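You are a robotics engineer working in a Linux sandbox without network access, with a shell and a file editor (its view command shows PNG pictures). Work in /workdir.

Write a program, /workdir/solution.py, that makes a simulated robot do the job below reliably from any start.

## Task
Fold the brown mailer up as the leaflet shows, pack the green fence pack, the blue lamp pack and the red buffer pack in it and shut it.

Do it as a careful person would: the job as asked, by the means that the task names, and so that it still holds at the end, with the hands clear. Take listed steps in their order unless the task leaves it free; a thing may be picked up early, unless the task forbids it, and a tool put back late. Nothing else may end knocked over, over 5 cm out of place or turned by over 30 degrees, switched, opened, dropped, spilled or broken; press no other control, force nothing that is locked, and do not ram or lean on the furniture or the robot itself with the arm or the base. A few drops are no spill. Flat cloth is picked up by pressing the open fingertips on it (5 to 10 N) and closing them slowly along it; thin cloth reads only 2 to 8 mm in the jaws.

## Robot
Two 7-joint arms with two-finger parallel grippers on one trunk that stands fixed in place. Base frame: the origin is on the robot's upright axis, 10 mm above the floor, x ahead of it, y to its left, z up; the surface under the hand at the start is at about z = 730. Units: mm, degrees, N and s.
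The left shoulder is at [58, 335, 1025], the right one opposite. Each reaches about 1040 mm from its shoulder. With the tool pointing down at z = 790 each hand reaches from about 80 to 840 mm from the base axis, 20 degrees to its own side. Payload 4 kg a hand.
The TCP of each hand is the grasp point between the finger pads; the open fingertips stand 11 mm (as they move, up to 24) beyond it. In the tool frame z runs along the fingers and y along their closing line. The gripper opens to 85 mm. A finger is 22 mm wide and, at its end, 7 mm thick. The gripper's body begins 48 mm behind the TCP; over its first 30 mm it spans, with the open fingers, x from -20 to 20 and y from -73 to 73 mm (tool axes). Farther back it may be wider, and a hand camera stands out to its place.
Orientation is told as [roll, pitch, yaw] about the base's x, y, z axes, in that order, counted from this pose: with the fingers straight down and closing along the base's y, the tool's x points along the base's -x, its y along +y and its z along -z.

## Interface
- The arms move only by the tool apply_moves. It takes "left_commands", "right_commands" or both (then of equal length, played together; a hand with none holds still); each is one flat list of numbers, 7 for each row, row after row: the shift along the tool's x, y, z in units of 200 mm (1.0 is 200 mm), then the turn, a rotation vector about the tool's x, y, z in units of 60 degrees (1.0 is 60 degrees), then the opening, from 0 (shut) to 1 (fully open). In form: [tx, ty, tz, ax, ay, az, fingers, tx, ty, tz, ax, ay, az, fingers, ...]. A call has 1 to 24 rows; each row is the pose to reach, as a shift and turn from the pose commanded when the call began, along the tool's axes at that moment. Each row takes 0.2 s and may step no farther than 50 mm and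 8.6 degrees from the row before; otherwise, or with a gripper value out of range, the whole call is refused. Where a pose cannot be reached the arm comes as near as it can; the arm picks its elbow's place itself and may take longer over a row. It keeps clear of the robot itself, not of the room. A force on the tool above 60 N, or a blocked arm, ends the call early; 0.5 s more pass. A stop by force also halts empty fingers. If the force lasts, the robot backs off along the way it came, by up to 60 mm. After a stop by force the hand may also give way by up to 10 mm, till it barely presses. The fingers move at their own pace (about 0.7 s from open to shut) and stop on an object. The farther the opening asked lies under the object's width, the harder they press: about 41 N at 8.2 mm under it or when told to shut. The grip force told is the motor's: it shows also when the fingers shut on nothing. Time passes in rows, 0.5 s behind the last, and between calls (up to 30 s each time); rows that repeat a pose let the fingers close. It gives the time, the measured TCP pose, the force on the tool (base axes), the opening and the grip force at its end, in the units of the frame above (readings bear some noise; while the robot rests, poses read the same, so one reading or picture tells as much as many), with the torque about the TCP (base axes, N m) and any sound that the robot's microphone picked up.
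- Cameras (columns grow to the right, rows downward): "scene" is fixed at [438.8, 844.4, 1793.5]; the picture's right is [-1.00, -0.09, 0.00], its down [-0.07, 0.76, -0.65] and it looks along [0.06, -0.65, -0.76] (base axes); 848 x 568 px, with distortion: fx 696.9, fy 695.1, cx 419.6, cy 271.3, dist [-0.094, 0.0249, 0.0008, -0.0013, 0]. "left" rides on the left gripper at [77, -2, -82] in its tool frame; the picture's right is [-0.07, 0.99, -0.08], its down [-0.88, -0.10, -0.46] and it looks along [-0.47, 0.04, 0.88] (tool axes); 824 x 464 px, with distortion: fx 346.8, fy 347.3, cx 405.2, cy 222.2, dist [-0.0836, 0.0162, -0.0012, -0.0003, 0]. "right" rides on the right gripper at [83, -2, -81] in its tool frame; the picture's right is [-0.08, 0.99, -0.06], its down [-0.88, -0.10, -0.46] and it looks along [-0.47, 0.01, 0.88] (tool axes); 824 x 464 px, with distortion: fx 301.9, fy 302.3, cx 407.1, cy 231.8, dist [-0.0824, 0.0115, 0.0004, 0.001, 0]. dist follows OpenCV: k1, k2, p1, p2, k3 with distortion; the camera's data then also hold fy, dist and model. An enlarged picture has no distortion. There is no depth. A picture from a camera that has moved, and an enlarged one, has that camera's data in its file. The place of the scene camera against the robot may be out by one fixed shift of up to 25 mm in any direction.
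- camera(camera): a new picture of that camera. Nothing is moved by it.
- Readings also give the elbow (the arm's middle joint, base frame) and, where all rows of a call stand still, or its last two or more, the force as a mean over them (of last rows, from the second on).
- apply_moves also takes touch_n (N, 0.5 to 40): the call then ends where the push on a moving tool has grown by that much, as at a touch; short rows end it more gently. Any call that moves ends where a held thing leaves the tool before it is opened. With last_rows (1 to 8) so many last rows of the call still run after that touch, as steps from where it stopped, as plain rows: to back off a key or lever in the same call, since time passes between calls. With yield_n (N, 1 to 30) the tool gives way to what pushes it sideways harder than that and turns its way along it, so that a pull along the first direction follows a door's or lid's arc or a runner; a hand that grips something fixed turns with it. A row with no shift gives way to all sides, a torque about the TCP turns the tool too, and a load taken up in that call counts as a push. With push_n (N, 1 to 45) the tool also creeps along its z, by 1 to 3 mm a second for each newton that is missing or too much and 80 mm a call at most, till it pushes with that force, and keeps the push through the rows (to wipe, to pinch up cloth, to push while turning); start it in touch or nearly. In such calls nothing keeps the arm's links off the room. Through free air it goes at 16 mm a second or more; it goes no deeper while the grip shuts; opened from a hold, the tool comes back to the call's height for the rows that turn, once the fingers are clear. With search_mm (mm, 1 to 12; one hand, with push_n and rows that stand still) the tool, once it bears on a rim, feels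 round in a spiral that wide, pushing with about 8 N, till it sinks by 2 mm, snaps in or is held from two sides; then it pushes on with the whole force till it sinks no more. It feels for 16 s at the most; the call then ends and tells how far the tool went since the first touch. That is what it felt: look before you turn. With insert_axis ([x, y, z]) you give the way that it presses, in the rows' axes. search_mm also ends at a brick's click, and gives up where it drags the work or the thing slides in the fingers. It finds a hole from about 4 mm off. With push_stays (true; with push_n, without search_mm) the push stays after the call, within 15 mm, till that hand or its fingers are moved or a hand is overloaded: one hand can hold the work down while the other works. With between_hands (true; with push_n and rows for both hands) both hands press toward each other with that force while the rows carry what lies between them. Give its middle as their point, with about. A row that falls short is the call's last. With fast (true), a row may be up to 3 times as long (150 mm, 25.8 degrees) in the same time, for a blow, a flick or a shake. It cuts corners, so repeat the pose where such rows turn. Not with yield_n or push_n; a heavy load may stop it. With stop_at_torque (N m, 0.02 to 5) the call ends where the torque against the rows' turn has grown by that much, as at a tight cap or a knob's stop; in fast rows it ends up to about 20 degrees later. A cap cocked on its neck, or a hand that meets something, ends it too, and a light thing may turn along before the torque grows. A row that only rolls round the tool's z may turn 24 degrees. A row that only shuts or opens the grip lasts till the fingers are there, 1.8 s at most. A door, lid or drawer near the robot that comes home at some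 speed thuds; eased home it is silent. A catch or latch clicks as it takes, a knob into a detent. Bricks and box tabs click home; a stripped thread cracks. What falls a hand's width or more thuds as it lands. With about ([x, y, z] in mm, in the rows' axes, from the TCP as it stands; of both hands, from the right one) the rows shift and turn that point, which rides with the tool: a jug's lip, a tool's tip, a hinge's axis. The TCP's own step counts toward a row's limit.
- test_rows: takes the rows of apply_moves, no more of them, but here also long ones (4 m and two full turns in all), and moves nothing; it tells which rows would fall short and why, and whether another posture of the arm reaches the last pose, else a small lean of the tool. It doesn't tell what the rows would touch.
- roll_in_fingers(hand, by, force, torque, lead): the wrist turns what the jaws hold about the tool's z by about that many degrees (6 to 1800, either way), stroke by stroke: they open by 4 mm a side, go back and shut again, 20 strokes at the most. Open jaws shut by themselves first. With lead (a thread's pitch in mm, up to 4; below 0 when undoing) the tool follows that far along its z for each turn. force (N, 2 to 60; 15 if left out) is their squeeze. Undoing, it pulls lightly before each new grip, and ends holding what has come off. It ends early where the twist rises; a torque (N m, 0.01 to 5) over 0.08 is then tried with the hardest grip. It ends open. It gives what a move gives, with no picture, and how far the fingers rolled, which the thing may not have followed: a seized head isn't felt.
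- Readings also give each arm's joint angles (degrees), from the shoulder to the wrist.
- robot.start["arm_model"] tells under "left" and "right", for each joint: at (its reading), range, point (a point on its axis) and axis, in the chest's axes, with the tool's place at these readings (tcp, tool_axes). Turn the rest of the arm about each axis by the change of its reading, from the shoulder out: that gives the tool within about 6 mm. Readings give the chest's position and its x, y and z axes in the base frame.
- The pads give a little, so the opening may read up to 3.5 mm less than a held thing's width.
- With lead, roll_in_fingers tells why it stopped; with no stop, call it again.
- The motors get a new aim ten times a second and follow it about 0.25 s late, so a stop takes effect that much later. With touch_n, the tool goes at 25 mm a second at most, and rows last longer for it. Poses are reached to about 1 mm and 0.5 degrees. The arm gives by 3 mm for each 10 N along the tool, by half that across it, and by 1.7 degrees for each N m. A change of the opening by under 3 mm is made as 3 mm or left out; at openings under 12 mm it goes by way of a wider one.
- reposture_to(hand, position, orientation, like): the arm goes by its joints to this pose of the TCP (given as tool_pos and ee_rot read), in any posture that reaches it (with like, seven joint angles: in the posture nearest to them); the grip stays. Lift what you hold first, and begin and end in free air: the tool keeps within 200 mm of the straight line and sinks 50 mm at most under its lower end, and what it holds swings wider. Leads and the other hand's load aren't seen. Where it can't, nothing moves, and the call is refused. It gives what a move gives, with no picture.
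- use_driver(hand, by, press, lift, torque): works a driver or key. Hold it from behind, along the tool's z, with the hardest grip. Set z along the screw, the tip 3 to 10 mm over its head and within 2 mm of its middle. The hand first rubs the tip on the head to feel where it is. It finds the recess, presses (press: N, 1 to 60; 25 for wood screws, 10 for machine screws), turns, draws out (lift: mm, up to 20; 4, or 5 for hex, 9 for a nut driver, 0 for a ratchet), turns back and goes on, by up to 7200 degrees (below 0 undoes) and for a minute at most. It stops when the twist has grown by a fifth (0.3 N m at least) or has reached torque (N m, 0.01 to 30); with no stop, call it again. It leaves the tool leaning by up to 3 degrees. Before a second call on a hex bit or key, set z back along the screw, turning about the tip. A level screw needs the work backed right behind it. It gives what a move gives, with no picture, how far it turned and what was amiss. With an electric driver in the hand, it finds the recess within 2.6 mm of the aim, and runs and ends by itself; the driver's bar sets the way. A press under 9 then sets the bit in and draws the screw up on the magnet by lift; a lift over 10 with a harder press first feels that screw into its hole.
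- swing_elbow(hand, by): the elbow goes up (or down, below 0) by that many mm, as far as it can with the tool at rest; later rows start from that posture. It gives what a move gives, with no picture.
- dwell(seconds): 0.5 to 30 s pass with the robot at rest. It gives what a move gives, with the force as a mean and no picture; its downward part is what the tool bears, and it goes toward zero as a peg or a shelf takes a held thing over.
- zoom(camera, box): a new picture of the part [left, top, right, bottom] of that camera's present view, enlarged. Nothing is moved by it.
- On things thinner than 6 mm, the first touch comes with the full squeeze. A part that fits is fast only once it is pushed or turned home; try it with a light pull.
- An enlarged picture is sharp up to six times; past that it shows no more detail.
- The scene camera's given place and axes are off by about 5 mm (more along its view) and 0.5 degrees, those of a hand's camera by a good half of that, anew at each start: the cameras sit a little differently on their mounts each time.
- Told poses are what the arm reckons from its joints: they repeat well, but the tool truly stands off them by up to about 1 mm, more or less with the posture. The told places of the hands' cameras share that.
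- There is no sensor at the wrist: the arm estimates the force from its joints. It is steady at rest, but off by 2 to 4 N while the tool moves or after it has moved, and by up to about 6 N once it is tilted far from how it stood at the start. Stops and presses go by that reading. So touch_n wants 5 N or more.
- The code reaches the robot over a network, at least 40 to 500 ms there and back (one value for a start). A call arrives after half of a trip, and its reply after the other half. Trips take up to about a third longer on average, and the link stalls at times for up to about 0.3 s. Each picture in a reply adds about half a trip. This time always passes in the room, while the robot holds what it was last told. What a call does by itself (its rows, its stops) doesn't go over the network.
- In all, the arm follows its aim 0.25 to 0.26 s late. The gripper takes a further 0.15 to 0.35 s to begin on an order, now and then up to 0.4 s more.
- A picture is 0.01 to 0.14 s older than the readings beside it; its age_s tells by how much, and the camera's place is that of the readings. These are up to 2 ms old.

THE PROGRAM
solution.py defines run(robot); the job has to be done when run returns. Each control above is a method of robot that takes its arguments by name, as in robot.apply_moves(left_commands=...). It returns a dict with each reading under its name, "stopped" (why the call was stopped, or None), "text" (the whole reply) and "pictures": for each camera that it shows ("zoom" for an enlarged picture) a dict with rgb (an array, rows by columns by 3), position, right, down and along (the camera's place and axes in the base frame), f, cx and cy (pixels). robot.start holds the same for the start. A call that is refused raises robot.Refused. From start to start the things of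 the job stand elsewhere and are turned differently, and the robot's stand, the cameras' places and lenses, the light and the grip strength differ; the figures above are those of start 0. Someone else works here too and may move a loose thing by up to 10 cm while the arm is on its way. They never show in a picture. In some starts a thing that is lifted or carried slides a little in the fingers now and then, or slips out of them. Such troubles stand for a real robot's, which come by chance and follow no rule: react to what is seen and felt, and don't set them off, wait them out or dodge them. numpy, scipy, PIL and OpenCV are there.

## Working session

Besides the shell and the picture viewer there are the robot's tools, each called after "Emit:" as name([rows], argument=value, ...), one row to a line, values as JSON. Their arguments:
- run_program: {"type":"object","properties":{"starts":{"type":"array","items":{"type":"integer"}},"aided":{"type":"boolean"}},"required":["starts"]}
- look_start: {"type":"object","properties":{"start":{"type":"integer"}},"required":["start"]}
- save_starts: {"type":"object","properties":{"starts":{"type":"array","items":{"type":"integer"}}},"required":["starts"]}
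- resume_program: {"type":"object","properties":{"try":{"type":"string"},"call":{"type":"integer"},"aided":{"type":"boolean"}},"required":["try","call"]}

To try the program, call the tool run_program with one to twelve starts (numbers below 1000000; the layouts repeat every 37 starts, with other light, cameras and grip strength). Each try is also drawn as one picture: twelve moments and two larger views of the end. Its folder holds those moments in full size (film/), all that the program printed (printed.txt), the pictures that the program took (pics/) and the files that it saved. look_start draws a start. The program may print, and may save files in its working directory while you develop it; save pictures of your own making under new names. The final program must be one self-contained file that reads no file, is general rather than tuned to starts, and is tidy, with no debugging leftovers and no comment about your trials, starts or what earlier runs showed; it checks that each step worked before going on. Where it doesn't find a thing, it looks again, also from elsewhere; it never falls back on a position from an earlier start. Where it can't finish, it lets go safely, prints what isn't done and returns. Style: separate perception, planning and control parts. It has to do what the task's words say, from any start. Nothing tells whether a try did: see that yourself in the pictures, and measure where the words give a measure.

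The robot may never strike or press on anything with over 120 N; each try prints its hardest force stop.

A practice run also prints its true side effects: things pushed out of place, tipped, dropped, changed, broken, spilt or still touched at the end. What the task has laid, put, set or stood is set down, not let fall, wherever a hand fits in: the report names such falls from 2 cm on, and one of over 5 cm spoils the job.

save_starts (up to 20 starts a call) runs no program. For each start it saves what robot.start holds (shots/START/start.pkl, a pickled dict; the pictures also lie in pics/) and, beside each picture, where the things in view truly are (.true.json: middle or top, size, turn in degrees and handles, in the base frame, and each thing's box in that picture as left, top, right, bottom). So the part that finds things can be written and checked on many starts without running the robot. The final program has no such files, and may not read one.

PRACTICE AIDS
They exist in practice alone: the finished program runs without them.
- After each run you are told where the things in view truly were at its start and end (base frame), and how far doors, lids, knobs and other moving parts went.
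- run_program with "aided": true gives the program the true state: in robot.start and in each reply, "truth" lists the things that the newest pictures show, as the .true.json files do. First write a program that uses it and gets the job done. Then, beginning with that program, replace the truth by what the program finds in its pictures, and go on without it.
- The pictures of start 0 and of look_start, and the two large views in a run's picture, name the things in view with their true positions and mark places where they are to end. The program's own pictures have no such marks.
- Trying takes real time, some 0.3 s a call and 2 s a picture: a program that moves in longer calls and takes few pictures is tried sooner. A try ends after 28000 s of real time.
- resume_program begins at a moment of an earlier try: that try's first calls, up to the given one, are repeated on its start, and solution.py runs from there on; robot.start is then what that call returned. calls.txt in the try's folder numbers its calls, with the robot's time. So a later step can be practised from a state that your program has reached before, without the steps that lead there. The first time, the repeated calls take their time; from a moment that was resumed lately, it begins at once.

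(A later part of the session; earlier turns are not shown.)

```bash
cd /workdir && cat src/20_planning*
```

```text
# ======================================================================================
# Planning
# ======================================================================================

# One stretch of a plan.  paths: the poses that the hands go through together, by side.  pace: the
# longest step of a row.  wait: seconds to stay at the end.  holds: (side, least, most), the opening
# that a hand must then read.  touch: the force that ends it early.  anchors: whether the rest of the
# plan is shifted by as much as the hand ends off its last pose.
Move = namedtuple("Move", "paths pace wait holds touch anchors", defaults=(45, 0, None, None, False))

CREASE_SETS = 10      # seconds for which a fold is held, so that it springs back less
PACK_GRIP = 5         # height of the fingertips over the underside of a pack that they hold


def facing(camera, fingers=-Z):
    """Tool axes with the fingers along one direction and the hand camera toward another."""
    z = unit(fingers)
    x = unit(camera - z * (camera @ z))
    return np.stack([x, np.cross(z, x), z], 1)


def inward(k, tilt):
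    """A hand that points in from its own side, tilt off the vertical, with its jaws along v."""
    return rot(V, k * tilt) @ facing(-k * U)


def sweep(start, end, step):
    return np.linspace(start, end, int(np.ceil(abs(end - start) / step)) + 1)


class Site:
    """A frame fixed to the mailer, in which fingertip places are turned into poses."""

    def __init__(self, state, origin=None, axes=None):
        self.state, self.L, self.W, self.H = state, state["L"], state["W"], state["H"]
        self.origin = np.array([state["x"], state["y"], state["z"]]) if origin is None else origin
        self.axes = rot(Z, state["yaw"]) if axes is None else axes

    def changed(self, **values):
        return Site({**self.state, **values})

    def turned(self, turn, about, lift=0.0):
        return Site(self.state, self.world(about - turn @ about) + lift * Z, self.axes @ turn)

    def world(self, points):
        return self.origin + np.asarray(points, float) @ self.axes.T

    def local(self, points):
        return (points - self.origin) @ self.axes

    def pose(self, tip, turn, gap=0.0, push=np.zeros(3)):
        axes = self.axes @ turn
        return Pose(self.world(tip) - axes[:, 2] * tip_length(gap), axes, gap, self.axes @ push)

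    def square(self):
        """The same place with the axes of a mailer that squarely faces the robot."""
        return Site(self.state, self.origin, rot(Z, SQUARE))

    def beside(self, k, turn, gap=0.0, v=-40):
        """A place outside the standing lid's reach, where a hand is free to turn."""
        return self.pose(self.local(self.square().world([k * (self.L / 2 + 125), v, 215])), turn, gap)


def backed(pose, distance, gap=None):
    """The pose drawn back along its fingers, bearing on nothing."""
    return Pose(pose.p - distance * pose.R[:, 2], pose.R, pose.gap if gap is None else gap)


def raised(pose, height, gap=None):
    """The pose lifted, bearing on nothing."""
    return Pose(pose.p + height * Z, pose.R, pose.gap if gap is None else gap)


def lookout(state, k, number=0):
    """A pose from which a hand sees the mailer (0 to 3) or the table beside it (4 to 6).

    Each step begins and ends at number 0.
    """
    camera, turn = [([k * 260, 10, 370], inward(k, 60)),
                    ([k * 230, -90, 400], rot(U, 15) @ inward(k, 50)),
                    ([k * 150, 130, 330], rot(U, 5) @ facing(V)),
                    ([k * 130, 40, 290], inward(k, 35)),
                    ([k * 370, -20, 380], inward(k, 28)),
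                    ([k * 300, 50, 430], inward(k, 35)),
                    ([k * 460, -40, 400], inward(k, 35))][number]
    square = Site(state).square()
    return Pose(square.world(camera) - square.axes @ turn @ CAMERA, square.axes @ turn, OPEN)


def lid_side(state):
    """The side of the robot toward which the lid lies."""
    return 1 if cos(state["yaw"]) < 0 else -1


def press(k, pose):
    """Come down on a spot and bear on it with the pose's push."""
    return [Move({k: [raised(pose, 12)]}), Move({k: [raised(pose, 0), pose]}, pace=4)]


def let_up(k, pose):
    return [Move({k: [raised(pose, 0), raised(pose, 4)]}, pace=4), Move({k: [raised(pose, 25)]})]


def pinch(k, pose, gap, least, most):
    """Bring the open jaws down astride an upright piece of card and shut them on it."""
    return [Move({k: [backed(pose, 0, gap)]}, pace=20), Move({k: [raised(pose, 0)]}, holds=(k, least, most))]


def let_go(k, pose, gap, distance):
    return [Move({k: [raised(pose, 0)]}, pace=4), Move({k: [raised(pose, 0, gap)]}),
            Move({k: [backed(pose, distance, gap)]}, pace=25)]


def flap_hold(m, k):
    """Both fingertips on a flat side wall, with the hand leaning out of the lid's way."""
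    askew = m.state["yaw"] - SQUARE
    tip = [k * (m.L / 2 + m.H - 10 + 40 * abs(sin(askew))), 0, CARD + 11 * sin(50)]
    return m.pose(tip, rot(Z, -askew) @ inward(k, 50), OPEN, -25 * Z)


def front_grip(m, k, u=0.0):
    angle, radius = m.state["front"], m.H - 38
    return m.pose([u, -m.W / 2 - radius * cos(angle), 1.5 + radius * sin(angle)], rot(U, 90 - angle) @ inward(k, 0))


def take_front(m, k, u=0.0):
    grip = front_grip(m, k, u)
    return [Move({k: [m.beside(k, inward(k, 20), 40, -90), backed(grip, 70, 40)]})] + pinch(k, grip, 40, 1.5, 5)


def leave_front(m, k, u=0.0):
    return let_go(k, front_grip(m, k, u), 40, 70) + [Move({k: [m.beside(k, inward(k, 20), 40, -90)]})]


def wall_grip(m, k):
    """The jaws astride a finished side wall, holding the tray down."""
    return m.pose([k * (m.L / 2 - 3.5), -25, m.H - 32], rot(U, 22) @ facing(-V), 0, -15 * Z)


def take_wall(m, k):
    grip = wall_grip(m, k)
    return ([Move({k: [m.beside(k, rot(U, 22) @ facing(-V), 30), backed(grip, 70, 30)]})]
            + pinch(k, grip, 30, 6, 14) + [Move({k: [grip]}, pace=4)])


def leave_wall(m, k):
    return let_go(k, wall_grip(m, k), 30, 70) + [Move({k: [m.beside(k, rot(U, 22) @ facing(-V), 30)]})]


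def lift_front_edge(m, k, attempt):
    """Bear on the front wall's cut edge with the back of the shut fingers and carry it up by friction."""
    u, down = [(30, 3), (55, 0), (10, 4), (45, 2)][attempt % 4]
    start = m.state["front"] if m.state["front"] > 4 else 0

    def at(angle, out=0, z=0, push=(0, 0, 0)):
        radius = m.H + out
        return m.pose([k * u, -m.W / 2 - 6.5 - radius * cos(angle), radius * sin(angle) + z - min(start, 2)],
                      inward(k, 0), 0, rot(U, -angle) @ push)

    plan = [Move({k: [at(start, 14, 25)]})]
    if not start:
        plan = [Move({k: [at(0, -18, 12)]}), Move({k: [at(0, -18, CARD, -15 * Z)]}, pace=2, touch=6, anchors=True),
                Move({k: [at(0, -18, 8), at(0, 6, 8)]}, pace=8)]
    meet = [at(start, out, push=-down * Z) for out in (5, 3, 1)] + [at(start, push=17 * V - down * Z)]
    angles = [start + more for more in (0, 2, 5, 9, 14)] + list(sweep(start + 20, 90, 7))
    up = [at(angle, push=(0, 17, 7 * min(1, (angle - start) / 19))) for angle in angles]
    return plan + [Move({k: meet}, pace=3, anchors=True), Move({k: up}, wait=3),
                   Move({k: [at(83), at(76, 2), at(72, 6), at(72, 20)]}, pace=8), Move({k: [at(40, 30)]})]


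def plan_front(m, k, attempt):
    """Raise the front wall and push it far past upright, so that it springs back to about upright."""
    def at(angle, out=0):
        radius, drop = np.interp(angle, [60, 90], [m.H, m.H - 12]), np.interp(angle, [60, 90], [12, 0])
        clear = np.interp(angle, [90, 120], [14, 7]) + out
        return m.pose([k * 58, -m.W / 2 - radius * cos(angle) - clear, 2.5 + radius * sin(angle) - drop], inward(k, 0))

    hold = m.pose([-k * 16, m.W / 2 - 20, 5.5], rot(U, -13) @ facing(V), OPEN, -38 * Z)
    aside = {-k: [m.beside(-k, facing(V), OPEN, 40)], k: [m.beside(k, inward(k, 20), 0, -70)]}
    return ([Move(aside), Move({-k: [raised(hold, 100)], k: [raised(at(35, 12), 60)]})] + press(-k, hold)
            + (lift_front_edge(m, k, attempt) if m.state["front"] < 42 else [])
            + [Move({k: [at(35, 12)] + [at(angle) for angle in sweep(35, 146, 10)]}, wait=CREASE_SETS),
               Move({k: [at(angle) for angle in sweep(135, 70, 13)] + [raised(at(70, 10), 60)]})]
            + let_up(-k, hold) + [Move({-k: [raised(hold, 110)]}), Move(aside)])


def behind_lid(m, k, angle, radius=None, u=None, tilt=50, lean=None):
    """The shut fingers behind the back wall's plane; by default just inside the tuck flap's side edge."""
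    radius = m.H + m.W + 11 - 0.2 * angle if radius is None else radius
    u = m.L / 2 - 35 - 0.1 * angle if u is None else u
    lean = np.interp(angle, [15, 60], [22, 0]) if lean is None else lean
    tip = [k * u, m.W / 2 - 1.5 + radius * cos(angle) + 12 * sin(angle), max(13, 1.5 + radius * sin(angle) - 12 * cos(angle))]
    return m.pose(tip, rot(U, lean) @ rot(V, k * tilt) @ facing(V))


def to_lid(m, k, angle):
    outside = behind_lid(m, k, angle, u=m.L / 2 + 10)
    return [m.beside(k, rot(V, k * 50) @ facing(V), 0, 120), raised(behind_lid(m, k, angle, u=m.L / 2 + 50), 70), outside]


def plan_raise_back(m, k, goal):
    """Tilt the blank by its front wall, lay its tuck flap on the other hand and let that hand lift the lid."""
    tilted = goal.turned(rot(V, -k * 12), -k * U * (m.L / 2 + 2 * m.H))
    held = (-k, 1.5, 5)
    hold = goal.pose([0, 0, CARD], inward(-k, 0), 40, -25 * Z)
    above = raised(hold, m.H + 20)
    return (take_front(m, -k)
            + [Move({-k: [raised(front_grip(m, -k), 2), raised(front_grip(goal, -k), 2), front_grip(tilted, -k)]}, 10, holds=held),
               Move({k: to_lid(goal, k, 0)}, holds=held), Move({k: [behind_lid(goal, k, 0)]}, pace=15, holds=held),
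               Move({-k: [front_grip(goal, -k)]}, pace=10)]
            + let_go(-k, front_grip(goal, -k), 40, 60) + [Move({-k: [above]})] + press(-k, hold)
            + [Move({k: [behind_lid(goal, k, angle) for angle in sweep(5, 78, 5)]}, wait=3),
               Move({k: [behind_lid(goal, k, angle) for angle in sweep(68, 18, 10)] + to_lid(goal, k, 18)[::-1]})]
            + let_up(-k, hold) + [Move({-k: [above, goal.beside(-k, inward(-k, 20), 40)]})])


def plan_overfold_back(m, k):
    """Lift the lid past upright, slide down behind the back wall and push that far over."""
    hold, start, low = flap_hold(m, -k), min(m.state["back"] - 18, 50), m.H - 7
    way = ([behind_lid(m, k, angle) for angle in sweep(start, 100, 10)]
           + [behind_lid(m, k, 103, low + 120, 50, 45, -15), behind_lid(m, k, 106, low + 70, 40, 30, -15),
              behind_lid(m, k, 110, low, 20, 15, -12)])
    over = [behind_lid(m, k, angle, low, 20, 15, -5) for angle in (120, 130, 139, 147)]
    back = over[-2::-1] + way[:-5:-1] + [behind_lid(m, k, angle) for angle in (90, 80, 70)]
    return (press(-k, hold) + [Move({k: to_lid(m, k, start) + way + over}, wait=CREASE_SETS),
                               Move({k: back + [behind_lid(m, k, 70, u=m.L / 2 + 125)]})]
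            + let_up(-k, hold))


def plan_slide(m, k, goal):
    """Slide the mailer over the table by its front wall."""
    return (take_front(m, k)
            + [Move({k: [raised(front_grip(Site(state), k), 2) for state in slide_states(m.state, goal.state)]},
                    pace=10, holds=(k, 1.5, 5))]
            + leave_front(goal, k))


def slide_states(state, goal):
    """The places on the way, on which the shift leads and the turn follows."""
    return [{**state, **{key: state[key] + part * (goal[key] - state[key]) for key, part in
                         (("x", min(1, 2 * share)), ("y", min(1, 3 * share)), ("yaw", share))}}
            for share in np.linspace(0, 1, 13)]


def room_around(state, things):
    """How far the nearest of these points lies from the floor panel and the low parts of the side walls."""
    u, v = ((things - [state["x"], state["y"]]) @ rot(Z, state["yaw"])[:2, :2]).T
    left, right = (2 * state["H"] + 8 if state[f"{side} outer"] < 25 else 50 for side in HAND.values())
    beyond = np.maximum(u - right, -u - left) - state["L"] / 2
    return np.maximum(beyond, np.abs(v) - state["W"] / 2 - 5).min(initial=100)


def footprint(state):
    """The convex outline of the mailer as seen from above."""
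    return cv2.convexHull(np.concatenate([outline[:, :2] for outline, _ in posed_panels(state).values()]).astype(np.float32))


def handier_place(state, table, things):
    """A place square before the robot, within the known table, to which the way is free; None if it gains little."""
    def awkward(one):
        return 3 * abs(one["yaw"] - SQUARE) + max(abs(one["x"] - 495) - 15, 0) + 0.6 * max(abs(one["y"]) - 30, 0)

    def cost(one):
        return awkward(one) + 0.1 * np.hypot(one["x"] - state["x"], one["y"] - state["y"])

    def free(one):
        floor = posed_panels(one)["floor"][0][:, :2].tolist()
        return room_around(one, things) >= needed and all(cv2.pointPolygonTest(table, at, True) > -15 for at in floor)

    needed = min(10, room_around(state, things) - 2)
    places = [{**state, "x": state["x"] + x, "y": state["y"] + y, "yaw": yaw} for x in range(-80, 121, 20)
              for y in range(-120, 121, 20) for yaw in sweep(SQUARE, state["yaw"], 8)]
    places = sorted((place for place in places if awkward(place) < awkward(state) - 20), key=cost)
    return next((place for place in places if all(map(free, slide_states(state, place)[:0:-1]))), None)


def plan_ears(m, k):
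    """Start each ear of a side with the shut fingers, then drive the open jaws between both as a wedge."""
    hold, turn, z = flap_hold(m, -k), inward(k, 58), 18
    roots = {s: s * (m.W / 2 + 25 / np.tan(np.radians(m.state[wall]))) for wall, s in WALLS.items()}
    crease, outside = m.L / 2 - EAR_INSET, m.L / 2 + m.W / 2 + 12
    plan = press(-k, hold)
    for wall, s in WALLS.items():
        if m.state[f"{HAND[k]} {wall} ear"] < 45:
            tips = [[k * (crease + 40 * cos(angle) + 12 * sin(angle)), roots[s] + s * (12 * cos(angle) - 40 * sin(angle)), z]
                    for angle in sweep(-12, 118, 13)]
            tips = [[k * outside, tips[0][1], z]] + tips + [[k * outside, tips[-1][1], z]]
            plan += [Move({k: [m.pose(tips[0], turn)]}), Move({k: [m.pose(tip, turn) for tip in tips]}, pace=20)]
    middle, half = (roots[1] + roots[-1]) / 2, (roots[1] - roots[-1]) / 2
    radius = m.W / 2 - EAR_SHORT - 11
    gap = 2 * (half - 14.2 - radius * sin(152))
    wedge = [m.pose([k * u, middle, z], turn, width) for u, width in
             ((outside, gap + 12), (crease + 8, gap + 12), (crease - 5, gap), (crease + radius * cos(152), gap))]
    return (plan + [Move({k: wedge[:1] * 3}), Move({k: wedge[1:]}, pace=8, wait=CREASE_SETS),
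                    Move({k: [wedge[0]._replace(gap=gap)]}, pace=15)] + let_up(-k, hold))


def under_side(m, k, angle, v, turn, out=0):
    radius = 2 * m.H - 14
    return m.pose([k * (m.L / 2 + radius * cos(angle) + 9 * sin(angle) + out), v, 1.5 + radius * sin(angle) - 9 * cos(angle)], turn)


def plan_raise_side(m, k):
    """Tilt the mailer by its front wall, so that the other hand gets under a side wall and lifts it."""
    u, held = -k * 35, (-k, 1.5, 5)
    far_flap_flat = m.state[f"{HAND[-k]} outer"] < 10
    tilted = m.turned(rot(V, -k * 8), -k * U * m.L / 2, 12 if far_flap_flat else 6)

    def at(angle, out=0):
        return under_side(m, k, angle, -m.W / 2 + 28, inward(k, 58), out)

    return (take_front(m, -k, u)
            + [Move({-k: [front_grip(tilted, -k, u)]}, pace=8, holds=held), Move({k: [raised(at(15, 55), 50), at(15, 50)]}, holds=held),
               Move({k: [at(14)]}, pace=20, holds=held), Move({-k: [front_grip(m.changed(front=91), -k, u)]}, pace=8),
               Move({k: [at(angle) for angle in sweep(20, 85, 8)]}, wait=4),
               Move({k: [at(angle) for angle in sweep(75, 35, 13)] + [at(35, 70)]})]
            + leave_front(m.changed(front=85), -k, u))


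def hold_by_ears(m, k):
    """Pinch the ends of both ears of a side and draw them down, which stands both walls up; and the way to let go."""
    length = m.W / 2 - EAR_SHORT
    rise = length * cos(min(m.state["front"], m.state["back"], 90)) + 2
    z = max(5.5, m.H - 72) + rise
    ends = [s * (m.W / 2 - (length - (z + 3) * cos(m.state[wall])) / sin(m.state[wall])) for wall, s in WALLS.items()]
    grip = m.pose([k * (m.L / 2 - EAR_INSET), np.mean(ends) + 1, z], rot(U, 6) @ facing(-V))
    way = [raised(m.beside(k, facing(-V), 24), 20), backed(grip, 150, 24), backed(grip, m.H, 24)]
    # With the ears right down on the floor the walls lean in and catch the top of the side wall.
    eased = raised(grip, 4.5 - rise)
    return ([Move({k: way})] + pinch(k, grip, 24, 1.5, 5)
            + [Move({k: [raised(grip, -rise)._replace(push=-28 * Z)]}, pace=3, anchors=True), Move({k: [eased]}, pace=4)],
            let_go(k, eased, 24, m.H) + [Move({k: way[1::-1]})])


def plan_lock_side(m, k):
    """Stand a side wall up, roll its inner half over the ears and squeeze it till its tabs are in the floor."""
    side, turn, v, edge = HAND[k], rot(U, 5) @ facing(-V), -10, m.L / 2 - 4

    def roll(angle, site=m):
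        axes = rot(V, k * np.interp(angle, [0, 60], [15, 0]))
        finger = np.array([k * (edge - 47 * sin(angle) + 7 * cos(angle)), v, m.H + 47 * cos(angle) + 5 * sin(angle)])
        return site.pose(finger + axes @ U * k * 31.5, axes @ turn, 56)

    def lift(angle, out=0):
        return under_side(m, k, angle, v, rot(V, k * np.interp(angle, [40, 90], [50, 15])) @ turn, out)

    start = m.state[f"{side} outer"] - 15
    if m.state[f"{side} top"] + m.state[f"{side} inner"] < 45:
        stand, rolled = [lift(start, 50)] + [lift(angle) for angle in sweep(start, 90, 10)], 0
    else:
        stand = [roll(110, m.turned(rot(V, k * (90 - angle)), k * U * m.L / 2)) for angle in sweep(start + 5, 90, 8)]
        stand, rolled = [backed(stand[0], 50)] + stand, 110

    take, leave = (take_wall(m, -k), leave_wall(m, -k)) if m.state[f"{HAND[-k]} outer"] > 80 else hold_by_ears(m, -k)
    # The hard squeeze brings the tabs over their slots; the light one strokes them down into them.
    squeeze = [m.pose([k * (m.L / 2 + 1 - max(gap, 10) / 2), v, m.H - 45], turn, gap) for gap in [40, 30, 20] + [0] * 7 + [10] * 4]
    squeeze += [raised(squeeze[-1], -down) for down in range(2, 13, 2)]
    top = m.pose([k * edge, 0, m.H + CARD], turn, 0, -28 * Z)
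    return (take + [Move({k: [raised(m.beside(k, rot(V, k * 40) @ turn), 20)] + stand}, wait=3)]
            + [Move({k: [roll(angle) for angle in sweep(rolled, 135, 15)]}, wait=6),
               Move({k: squeeze}, wait=2)]
            + let_go(k, squeeze[-1], 22, 72) + [Move({k: [raised(top, 12)] * 3})] + press(k, top) + let_up(k, top)
            + [Move({k: [m.beside(k, turn)]})] + leave)


def over_pack(m, k, pack, height, gap):
    """An upright hand over a pack, with its jaws across it."""
    along = rot(Z, pack.yaw) @ U
    site = Site(m.state, np.array([pack.x, pack.y, m.state["z"]]), np.eye(3))
    return site.pose(height * Z, facing(along * np.sign(along @ [0.5, k, 0])), gap)


def plan_pack(m, k, pack, below):
    """Take a pack by its long sides and set it down in the middle of the tray, on those below it."""
    gap, held, turn = pack.width - 4, (k, pack.width - 8, pack.width + 4), inward(k, 0)
    high, rest = m.H + 28, CARD + below * PACK_HEIGHT + PACK_GRIP

    def tray(u, v, z, opening=gap):
        return m.pose([k * u, v, z], turn, opening)

    down = [tray(0, 0, z) for z in (*sweep(high - 5, rest + 14, 5), *sweep(rest + 12, CARD - 4, 2))]
    return [Move({k: [over_pack(m, k, pack, 35, pack.width + 12)]}, pace=25),
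            Move({k: [over_pack(m, k, pack, PACK_GRIP, pack.width + 12)]}, pace=5, touch=8),
            Move({k: [over_pack(m, k, pack, PACK_GRIP, gap)]}, holds=held),
            Move({k: [over_pack(m, k, pack, 30, gap)]}, pace=8, holds=held),
            Move({k: [over_pack(m, k, pack, high, gap), tray(m.L / 2 + 80, -25, high), tray(0, -25, high), tray(0, 0, high)]},
                 pace=25, holds=held),
            Move({k: down}, touch=6, anchors=True), Move({k: [raised(down[-1], 0, pack.width + 6)]}),
            Move({k: [raised(down[-1], 20, pack.width + 6)]}, pace=8),
            Move({k: [raised(down[-1], m.H, 20), tray(0, -25, high, 20), tray(m.L / 2 + 100, -25, high + 30, 20)]}, pace=25)]


def lid_site(m):
    """The mailer's frame leant over so that the open lid stands upright in it."""
    back = m.turned(rot(U, m.state["back"] - 90), V * m.W / 2)
    return back.turned(rot(U, m.state["lid"]), V * m.W / 2 + Z * m.H)


def plan_tuck(m, k):
    """Take the tuck flap from the side and roll it over; it is left springy, so that it holds the lid shut."""
    lid = lid_site(m)
    crease = np.array([k * (m.L / 2 - 38), m.W / 2, m.H + m.W - LID_SHORT + 1.5])

    def at(angle):
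        along = rot(U, angle) @ Z
        return lid.pose(crease + along * (m.H - 35), facing(-along, -k * U - 0.35 * along))

    start, aside = m.state["tuck"], raised(m.beside(k, facing(V, -k * U - 0.5 * Z), 50, 30), 60)
    return (take_wall(m, -k) + [Move({k: [aside, backed(at(start), 100, 50)]})] + pinch(k, at(start), 50, 1.5, 5)
            + [Move({k: [at(angle) for angle in sweep(start, 105, 7)]}, wait=5),
               Move({k: [at(angle) for angle in sweep(105, 60, 7.5)]})]
            + let_go(k, at(60), 40, 100) + [Move({k: [aside]})] + leave_wall(m, -k))


def plan_wing(m, k):
    """Roll a wing in with one finger and squeeze it against the lid, with the other finger behind that."""
    lid, turn, radius, z = lid_site(m), inward(k, 80), m.H - 22, m.H + 0.53 * m.W
    crease, face = m.L / 2 - WING_INSET, m.W / 2 + 1.5

    def at(angle, out=0, behind=0):
        gap = np.interp(angle, [90, 135], [radius + 17, 0.71 * radius + 8])
        finger = face - radius * sin(angle) + 7 * cos(angle) + behind
        return lid.pose([k * (crease + radius * cos(angle) + 5 * sin(angle) + out), finger + gap / 2 + 3.5, z], turn, gap)

    start = np.clip(m.state[f"{HAND[k]} wing"] - 10, 0, 80)
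    behind, gap = 22 * max(0, 1 - start / 45), radius * sin(23) + 3.1
    squeeze = lid.pose([k * (crease - radius * cos(23)), face + 1.5 - gap / 2, z], turn, gap)
    return (take_wall(m, -k)
            + [Move({k: [at(start, 70, behind), at(start, 0, behind)] + [at(angle) for angle in sweep(start, 135, 15)]}),
               Move({k: [squeeze] * 3}, wait=CREASE_SETS),
               Move({k: [at(angle) for angle in (135, 135, 120, 105, 90)] + [at(90, 110)]})]
            + leave_wall(m, -k))


def plan_shut(m, k):
    """With the jaws astride lid and tuck flap, bend the flap in, lead it behind the front wall and press the lid down."""
    hinge, deep = np.array([0, m.W / 2 + 1, m.H + 1.5]), m.W - LID_SHORT

    def astride(lid, tuck, lean, slack=0):
        up, back, jaws = rot(U, lid) @ Z, rot(U, lid) @ V, rot(U, lean) @ V
        front = hinge + deep * up + rot(U, lid + tuck) @ [0, 1.5, m.H - 32]
        gap = (1.5 + (hinge - front) @ back) / (jaws @ back) + slack
        return m.pose(front + jaws * gap / 2, rot(U, lean) @ inward(k, 0), gap), (front + jaws * gap - hinge) @ up

    entry = next(lid for lid in range(30, 90) if deep * cos(lid) + (m.H - TUCK_SHORT) * cos(lid + 114) < -11)
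    stages = [(2, 85, 0, 10), (15, 95, 0, 8), (30, 102, 5, 2), (45, 112, 12), (entry - 8, 114, 15), (entry, 113, 15)]
    reach = astride(*stages[-1])[1]

    def on_lid(lid, force=0):
        return m.pose(hinge + rot(U, lid) @ [0, 1.5, reach] - V * 40, inward(k, 0), 80, -force * Z)

    first = astride(m.state["back"] + m.state["lid"] - 90, m.state["tuck"], 0, 14)[0]
    over = [m.pose([k * (m.L / 2 + 90), 40, m.H + m.W + 85], inward(k, 20), first.gap), raised(first, 65)]
    turn = rot(V, -k * 50) @ facing(-V)
    hold = m.pose(np.array([-k * (m.L / 2 - 2), 10, m.H + CARD]) - rot(V, -k * 50) @ U * k * 15, turn, 30, -25 * Z)
    return ([Move({-k: [m.beside(-k, turn, 30), backed(raised(hold, 12), 40)]})] + press(-k, hold)
            + [Move({k: over + [raised(first, 15)]})]
            + [Move({k: [astride(*stage)[0]]}, pace=8) for stage in stages]
            + [Move({k: [on_lid(entry + 3)] * 3}, pace=6),
               Move({k: [on_lid(lid) for lid in sweep(entry + 6, 90, 5)] + [on_lid(90, 12)]}, pace=5, wait=CREASE_SETS),
               Move({k: [raised(on_lid(90), 50), m.beside(k, inward(k, 30), 80)]})]
            + let_up(-k, hold) + [Move({-k: [m.beside(-k, turn, 30)]})])


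class ArmModel:
    """One arm's kinematics: which posture suits a path, and how far the arm gives under a push."""

    def __init__(self, start, k):
        model, chest = start["arm_model"][HAND[k]], np.array(start["chest axes"]).T
        self.k, self.zero, self.limits = k, np.array(model["at"], float), np.array(model["range"], float)
        self.points = np.array(model["point"]) @ chest.T + start["chest position"]
        self.axes = np.array([unit(axis) for axis in model["axis"]]) @ chest.T
        self.tool = Pose(chest @ model["tcp"] + start["chest position"], chest @ np.array(model["tool_axes"]).T, 0)

    def forward(self, joints):
        """The tool's pose and each joint's point and axis."""
        turn, shift, points, axes = np.eye(3), np.zeros(3), [], []
        for point, axis, change in zip(self.points, self.axes, joints - self.zero):
            points.append(turn @ point + shift)
            axes.append(turn @ axis)
            turn = turn @ rot(axis, change)
            shift = points[-1] - turn @ point
        return Pose(turn @ self.tool.p + shift, turn @ self.tool.R, 0), np.array(points), np.array(axes)

    def solve(self, joints, pose, rounds, free=np.ones(7)):
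        """The joints that reach the pose by the least motion, what is left to go (mm) and the elbow's place."""
        for _ in range(rounds):
            tool, points, axes = self.forward(joints)
            error = np.r_[(pose.p - tool.p) / 1000, np.radians(turn_of(pose.R @ tool.R.T))]
            slopes = np.c_[np.cross(axes, tool.p - points) / 1000, axes].T * free
            step = np.degrees(slopes.T @ np.linalg.solve(slopes @ slopes.T + 1e-4 * np.eye(6), error))
            joints = joints + step * min(1, 20 / (np.abs(step).max() + 1e-9))
        return joints, 1000 * np.linalg.norm(error[:3]), points[3]

    def margin(self, joints, rows):
        """The least room, in about degrees, that joints and elbow keep while the arm follows the rows."""
        least = 25.0
        for pose in rows:
            joints, miss, elbow = self.solve(joints, pose, 3)
            least = min(least, *(joints - self.limits[:, 0]), *(self.limits[:, 1] - joints), 26 - 10 * miss,
                        (-self.k * elbow[1] - 80) / 5, (elbow[2] - 950) / 8)
        return least

    def give(self, joints, push):
        """How far past a thing the hand must be sent to bear on it with this push."""
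        tool, points, axes = self.forward(joints)
        fingers = tool.R[:, 2]
        levers = np.cross(axes, tool.p + 20 * fingers - points)
        return (1.17e-6 * levers.T @ levers + 0.155 * np.eye(3) + 0.145 * np.outer(fingers, fingers)) @ push

    def best_posture(self, poses):
        """The joints to start these poses with, and their margin."""
        rows, options = fill_rows({0: poses[0]}, {0: poses}, 60, 15)[0], []
        for swing in (-50, -30, -70, -10, -90):
            seed = np.array([0.6 * swing, 50, swing, 85, 0, 70, 86], float)
            joints = self.solve(seed, poses[0], 20, free=np.arange(7) != 2)[0]
            options.append((joints, self.margin(joints, rows)))
            if options[-1][1] >= 20:
                break
        return max(options, key=lambda option: option[1])


def fill_rows(current, paths, pace, turn):
    """Evenly spaced poses, equally many for each hand, from the current poses through the paths."""
    rows = {k: [] for k in paths}
    for index in range(max(map(len, paths.values()))):
        goal = {k: path[min(index, len(path) - 1)] for k, path in paths.items()}
        turns = {k: turn_of(current[k].R.T @ goal[k].R) for k in paths}
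        count = max(1, *(int(np.ceil(max(np.linalg.norm(goal[k].p - current[k].p) / pace, np.linalg.norm(turns[k]) / turn)))
                         for k in paths))
        for k in paths:
            rows[k] += [Pose(current[k].p + share * (goal[k].p - current[k].p), current[k].R @ rot(turns[k], share), goal[k].gap)
                        for share in np.arange(1, count + 1) / count]
        current = goal
    return rows


def poses_of(plan, k):
    return [pose for move in plan for pose in move.paths.get(k, [])]
```

```bash
cd /workdir && cat src/30_control* src/40_job*
```

```text
# ======================================================================================
# Control
# ======================================================================================

UPRIGHT = np.diag([-1.0, 1.0, -1.0])   # tool axes at zero roll, pitch and yaw
LET_GO = "held thing left"             # also told when bare fingertips merely lift off a surface


class Trouble(Exception):
    """A step cannot go on as planned."""


class Arms:
    """Plays plans on the robot and keeps track of what each hand was last told."""

    def __init__(self, robot):
        self.robot, self.reply, self.heard = robot, robot.start, ""
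        self.models = {k: ArmModel(robot.start, k) for k in SIDES}
        self.aims = {k: self.pose(k) for k in SIDES}
        self.casts = {}

    def reading(self, k, name):
        return np.array(self.reply[f"{HAND[k]}_{name}"], float)

    def pose(self, k):
        axes = Rotation.from_euler("xyz", self.reading(k, "ee_rot"), degrees=True).as_matrix() @ UPRIGHT
        return Pose(self.reading(k, "tool_pos"), axes, float(np.clip(self.reading(k, "width"), 0, OPEN)))

    def call(self, control, **arguments):
        try:
            self.reply = getattr(self.robot, control)(**arguments)
        except self.robot.Refused as refusal:
            raise Trouble(f"the robot refused: {refusal}") from None
        self.heard += str(self.reply.get("heard") or "")

    def view(self, k):
        picture = self.robot.camera(camera=HAND[k])["pictures"][HAND[k]]
        if k not in self.casts:
            self.casts[k] = colour_cast(picture["rgb"])
        return View(HAND[k], picture, self.casts[k], self.pose(k))

    def send(self, rows, **options):
        """One call of rows; gives why it was stopped, if it was."""
        for k, poses in rows.items():
            aim = self.aims[k]
            options[f"{HAND[k]}_commands"] = [float(number) for pose in poses for number in (
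                *(pose.p - aim.p) @ aim.R / 200, *turn_of(aim.R.T @ pose.R) / 60, np.clip(pose.gap / OPEN, 0, 1))]
        self.call("apply_moves", **options)
        self.aims.update({k: poses[-1] for k, poses in rows.items()})
        wanted, stopped = dict(self.aims), self.reply["stopped"]
        short = [k for k in rows if f"{HAND[k]} hand out of reach" in self.reply["text"]]
        for k in SIDES if stopped else short:
            self.aims[k] = self.pose(k)._replace(gap=wanted[k].gap)
        for k in short:
            if np.linalg.norm(wanted[k].p - self.aims[k].p) > 25 or np.abs(wanted[k].R - self.aims[k].R).max() > 0.15:
                raise Trouble(f"the {HAND[k]} hand fell short")
        if stopped and len(rows) == 1 and (LET_GO in stopped or "touch_n" in options):
            # A stop leaves both arms slack where they are, so the idle one has to take up its hold again.
            for k in set(SIDES) - set(rows):
                if np.linalg.norm(wanted[k].p - self.aims[k].p) > 2:
                    self.follow({k: [wanted[k]]})
        return stopped

    def follow(self, paths, pace=45, touch=None):
        """Move through the poses; gives whether a touch ended that early."""
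        rows, first = fill_rows(self.aims, paths, pace, 8), 0
        for _ in range(40):
            part = {k: poses[first:first + 24] for k, poses in rows.items()}
            if not all(part.values()):
                return False
            stopped = self.send(part, **({"touch_n": touch} if touch else {}))
            if not stopped:
                first += 24
            elif LET_GO in stopped:
                first += int(re.search(r"row (\d+)|$", stopped).group(1) or 1) - 1
            elif touch:
                return True
            else:
                raise Trouble(stopped)
        raise Trouble("the arms keep stopping")

    def play(self, plan):
        shifts, self.heard = {k: np.zeros(3) for k in SIDES}, ""
        for move in plan:
            joints = {k: self.reading(k, "joint angles") for k in SIDES}
            paths = {k: [pose._replace(p=pose.p + shifts[k] + self.models[k].give(joints[k], pose.push)) for pose in path]
                     for k, path in move.paths.items()}
            touched = self.follow(paths, move.pace, move.touch)
            if move.anchors:
                shifts.update({k: self.pose(k).p - path[-1].p for k, path in move.paths.items()})
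            elif touched:
                raise Trouble("something is in the way")
            if move.holds and not self.holds(*move.holds):
                raise Trouble(f"the {HAND[move.holds[0]]} hand does not hold what it should")
            if move.wait:
                self.call("dwell", seconds=move.wait)

    def holds(self, k, least, most):
        return least <= self.reading(k, "width") <= most and self.reading(k, "grip_force") > 5

    def take_posture(self, k, pose, joints):
        orientation = Rotation.from_matrix(pose.R @ UPRIGHT).as_euler("xyz", degrees=True)
        self.call("reposture_to", hand=HAND[k], position=pose.p.tolist(), orientation=orientation.tolist(), like=joints.tolist())
        self.aims[k] = pose._replace(gap=self.aims[k].gap)

    def prepare(self, plans):
        """Pick the first plan that both arms can follow with ease, else the easiest, and pose the arms for it."""
        options = []
        for plan in plans:
            postures = {k: self.models[k].best_posture([self.aims[k]] + poses_of(plan, k) + [self.aims[k]]) for k in SIDES}
            options.append((min(margin for _, margin in postures.values()), plan, postures))
            if options[-1][0] >= 8:
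                break
        _, plan, postures = max(options, key=lambda option: option[0])
        for k, (joints, _) in postures.items():
            if np.abs(joints - self.reading(k, "joint angles")).max() > 6:
                self.take_posture(k, self.aims[k], joints)
        return plan

    def withdraw(self):
        """Stop pushing, loosen the grips and draw both hands back along their fingers."""
        here = {k: self.pose(k) for k in SIDES}
        loose = {k: raised(pose, 0, pose.gap + 14 * self.holds(k, 1, OPEN)) for k, pose in here.items()}
        self.follow({k: [pose] * 4 + [backed(pose, 70)] for k, pose in loose.items()}, pace=15)


# ======================================================================================
# The job
# ======================================================================================

TRIES = 4


class Job:
    """Goes through the leaflet's steps; after each one it looks at the mailer, and repeats what did not work."""

    def __init__(self, robot):
        self.arms = Arms(robot)
        self.state = flat_mailer(x=480, y=0, z=738, yaw=SQUARE, L=212, W=129, H=73)
        self.table = None        # where the blank lay at first, and so where there is sure to be table
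        self.clicked = set()
        self.packed = []

    def steps(self):
        """Each step's name, what it does at an attempt, and the test that it is done."""
        def folded(least, *keys):
            return lambda: all(self.state[key] >= least for key in keys)

        yield "find the mailer", self.survey, lambda: self.table is not None
        yield "fold the front wall up", self.fold_front, folded(74, "front")
        yield "lift the back wall", self.raise_back, folded(22, "back")
        yield "fold the back wall up", self.fold_back, folded(74, "back")
        yield "square the mailer up", self.square_up, None
        for k, side in HAND.items():
            yield f"fold the {side} ears in", partial(self.fold_ears, k), folded(70, *ear_keys(k))
        for k, side in HAND.items():
            yield f"lift the {side} wall", partial(self.raise_side, k), folded(28, f"{side} outer")
        yield "square the mailer up", self.square_up, None
        for k, side in HAND.items():
            yield f"lock the {side} wall", partial(self.lock_side, k), partial(self.is_locked, k)
        for colour in PACK_COLOURS:
            yield f"put the {colour} pack in", partial(self.put_in, colour), lambda c=colour: c in self.packed
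        yield "fold the tuck flap", self.fold_tuck, folded(45, "tuck")
        for k, side in HAND.items():
            yield f"fold the {side} wing", partial(self.fold_wing, k), folded(84, f"{side} wing")
        yield "shut the lid", self.shut, folded(80, "lid")

    def look_from(self, number):
        self.arms.follow({k: [lookout(self.state, k, number)] for k in SIDES})
        return [self.arms.view(k) for k in SIDES]

    def observe(self, expected):
        views = self.look_from(0)
        self.state = track(self.state, expected, views)
        return views

    def carry_out(self, plan, expected):
        """Play a plan, then see what has become of the mailer."""
        try:
            self.arms.play(plan)
        except Trouble as trouble:
            print(f"  interrupted: {trouble}")
            self.arms.withdraw()
        return self.observe(expected)

    def perform(self, plans, expected):
        self.carry_out(self.arms.prepare(plans), expected)

    def survey(self, attempt):
        for k in SIDES:
            pose = lookout(self.state, k)
            self.arms.take_posture(k, pose, self.arms.models[k].best_posture([pose])[0])
        found = find_blank(self.state, self.look_from([0, 1, 5, 6][attempt]))
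        if found:
            self.state = found
            views = [view for number in (1, 2, 3, 0) for view in self.look_from(number)]
            self.state = measure_blank(found, views)
            if support(self.state, views) > 0.7:
                self.table = footprint(self.state)

    def fold_front(self, attempt):
        k = -lid_side(self.state)
        self.perform([plan_front(Site(self.state), hand, attempt) for hand in (k, -k)], {"front": 82})

    def raise_back(self, attempt):
        k, x = lid_side(self.state), self.state["x"]
        x -= 0 if attempt else np.clip(x - 520, 0, 45)
        goal = Site(self.state).changed(x=x)
        self.perform([plan_raise_back(Site(self.state), hand, goal) for hand in (k, -k)], {"x": x, "back": 36, "lid": 3})

    def fold_back(self, attempt):
        k = lid_side(self.state)
        self.perform([plan_overfold_back(Site(self.state), hand) for hand in (k, -k)], {"back": 81, "lid": 3})

    def square_up(self, attempt):
        if handier_place(self.state, self.table, np.zeros((0, 2))):
            things = np.concatenate([clutter(view, self.state) for view in self.look_from(4)])
            self.observe({})
            goal, k = handier_place(self.state, self.table, things), -lid_side(self.state)
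            if goal:
                self.perform([plan_slide(Site(self.state), hand, Site(goal)) for hand in (k, -k)],
                             {key: goal[key] for key in PLACE})

    def fold_ears(self, k, attempt):
        self.perform([plan_ears(Site(self.state), k)], dict.fromkeys(ear_keys(k), 88))

    def raise_side(self, k, attempt):
        self.perform([plan_raise_side(Site(self.state), k)], {f"{HAND[k]} outer": 42})

    def lock_side(self, k, attempt):
        self.perform([plan_lock_side(Site(self.state), k)], {"front": 90, "back": 89, **dict.fromkeys(side_keys(k), 90)})
        if "click" in self.arms.heard:
            self.clicked.add(k)

    def is_locked(self, k):
        return k in self.clicked and self.state[f"{HAND[k]} outer"] > 82

    def locate(self, colour):
        """A pack on the table, and the hand on whose side it lies."""
        for number in (4, 5, 6, 1, 2):
            pack = find_pack(self.look_from(number), colour, self.state, 0.75)
            if pack:
                return (1 if pack.y < self.state["y"] else -1), pack
        raise Trouble(f"the {colour} pack is nowhere to be seen")

    def approach(self, k, colour, pack, height):
        """Bring a hand over a pack and follow it if it has been moved meanwhile."""
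        for _ in range(3):
            self.arms.follow({k: [over_pack(Site(self.state), k, pack, height, OPEN)]})
            close = find_pack([self.arms.view(k)], colour, self.state, 0.45)
            if not close:
                break
            if np.hypot(close.x - pack.x, close.y - pack.y) < 10 and abs(sin(close.yaw - pack.yaw)) < 0.15:
                return close if close.width > pack.width - 4 else pack
            pack = close
        raise Trouble(f"the {colour} pack is no longer where it was")

    def put_in(self, colour, attempt):
        m = Site(self.state)
        k, pack = self.locate(colour)
        self.arms.prepare([plan_pack(m, k, pack, 0)])
        pack = self.approach(k, colour, pack, 120 + 30 * attempt)
        views = self.carry_out(plan_pack(m, k, pack, len(self.packed)), {})
        if in_tray(colour, self.state, views, len(self.packed)):
            self.packed.append(colour)

    def fold_tuck(self, attempt):
        self.perform([plan_tuck(Site(self.state), k) for k in SIDES], {"tuck": 60})

    def fold_wing(self, k, attempt):
        self.perform([plan_wing(Site(self.state), k)], {f"{HAND[k]} wing": 92})

    def shut(self, attempt):
        self.perform([plan_shut(Site(self.state), k) for k in SIDES], {"lid": 90, "tuck": 90})


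def run(robot):
    job = Job(robot)
    steps = list(job.steps())
    for number, (name, act, done) in enumerate(steps):
        print(name)
        for attempt in range(TRIES):
            try:
                act(attempt)
            except Trouble as trouble:
                print(f"  interrupted: {trouble}")
            if done is None or done():
                break
        else:
            print("Not done: " + ", ".join(step[0] for step in steps[number:]))
            return
    print("The mailer is folded, packed and shut.")
```

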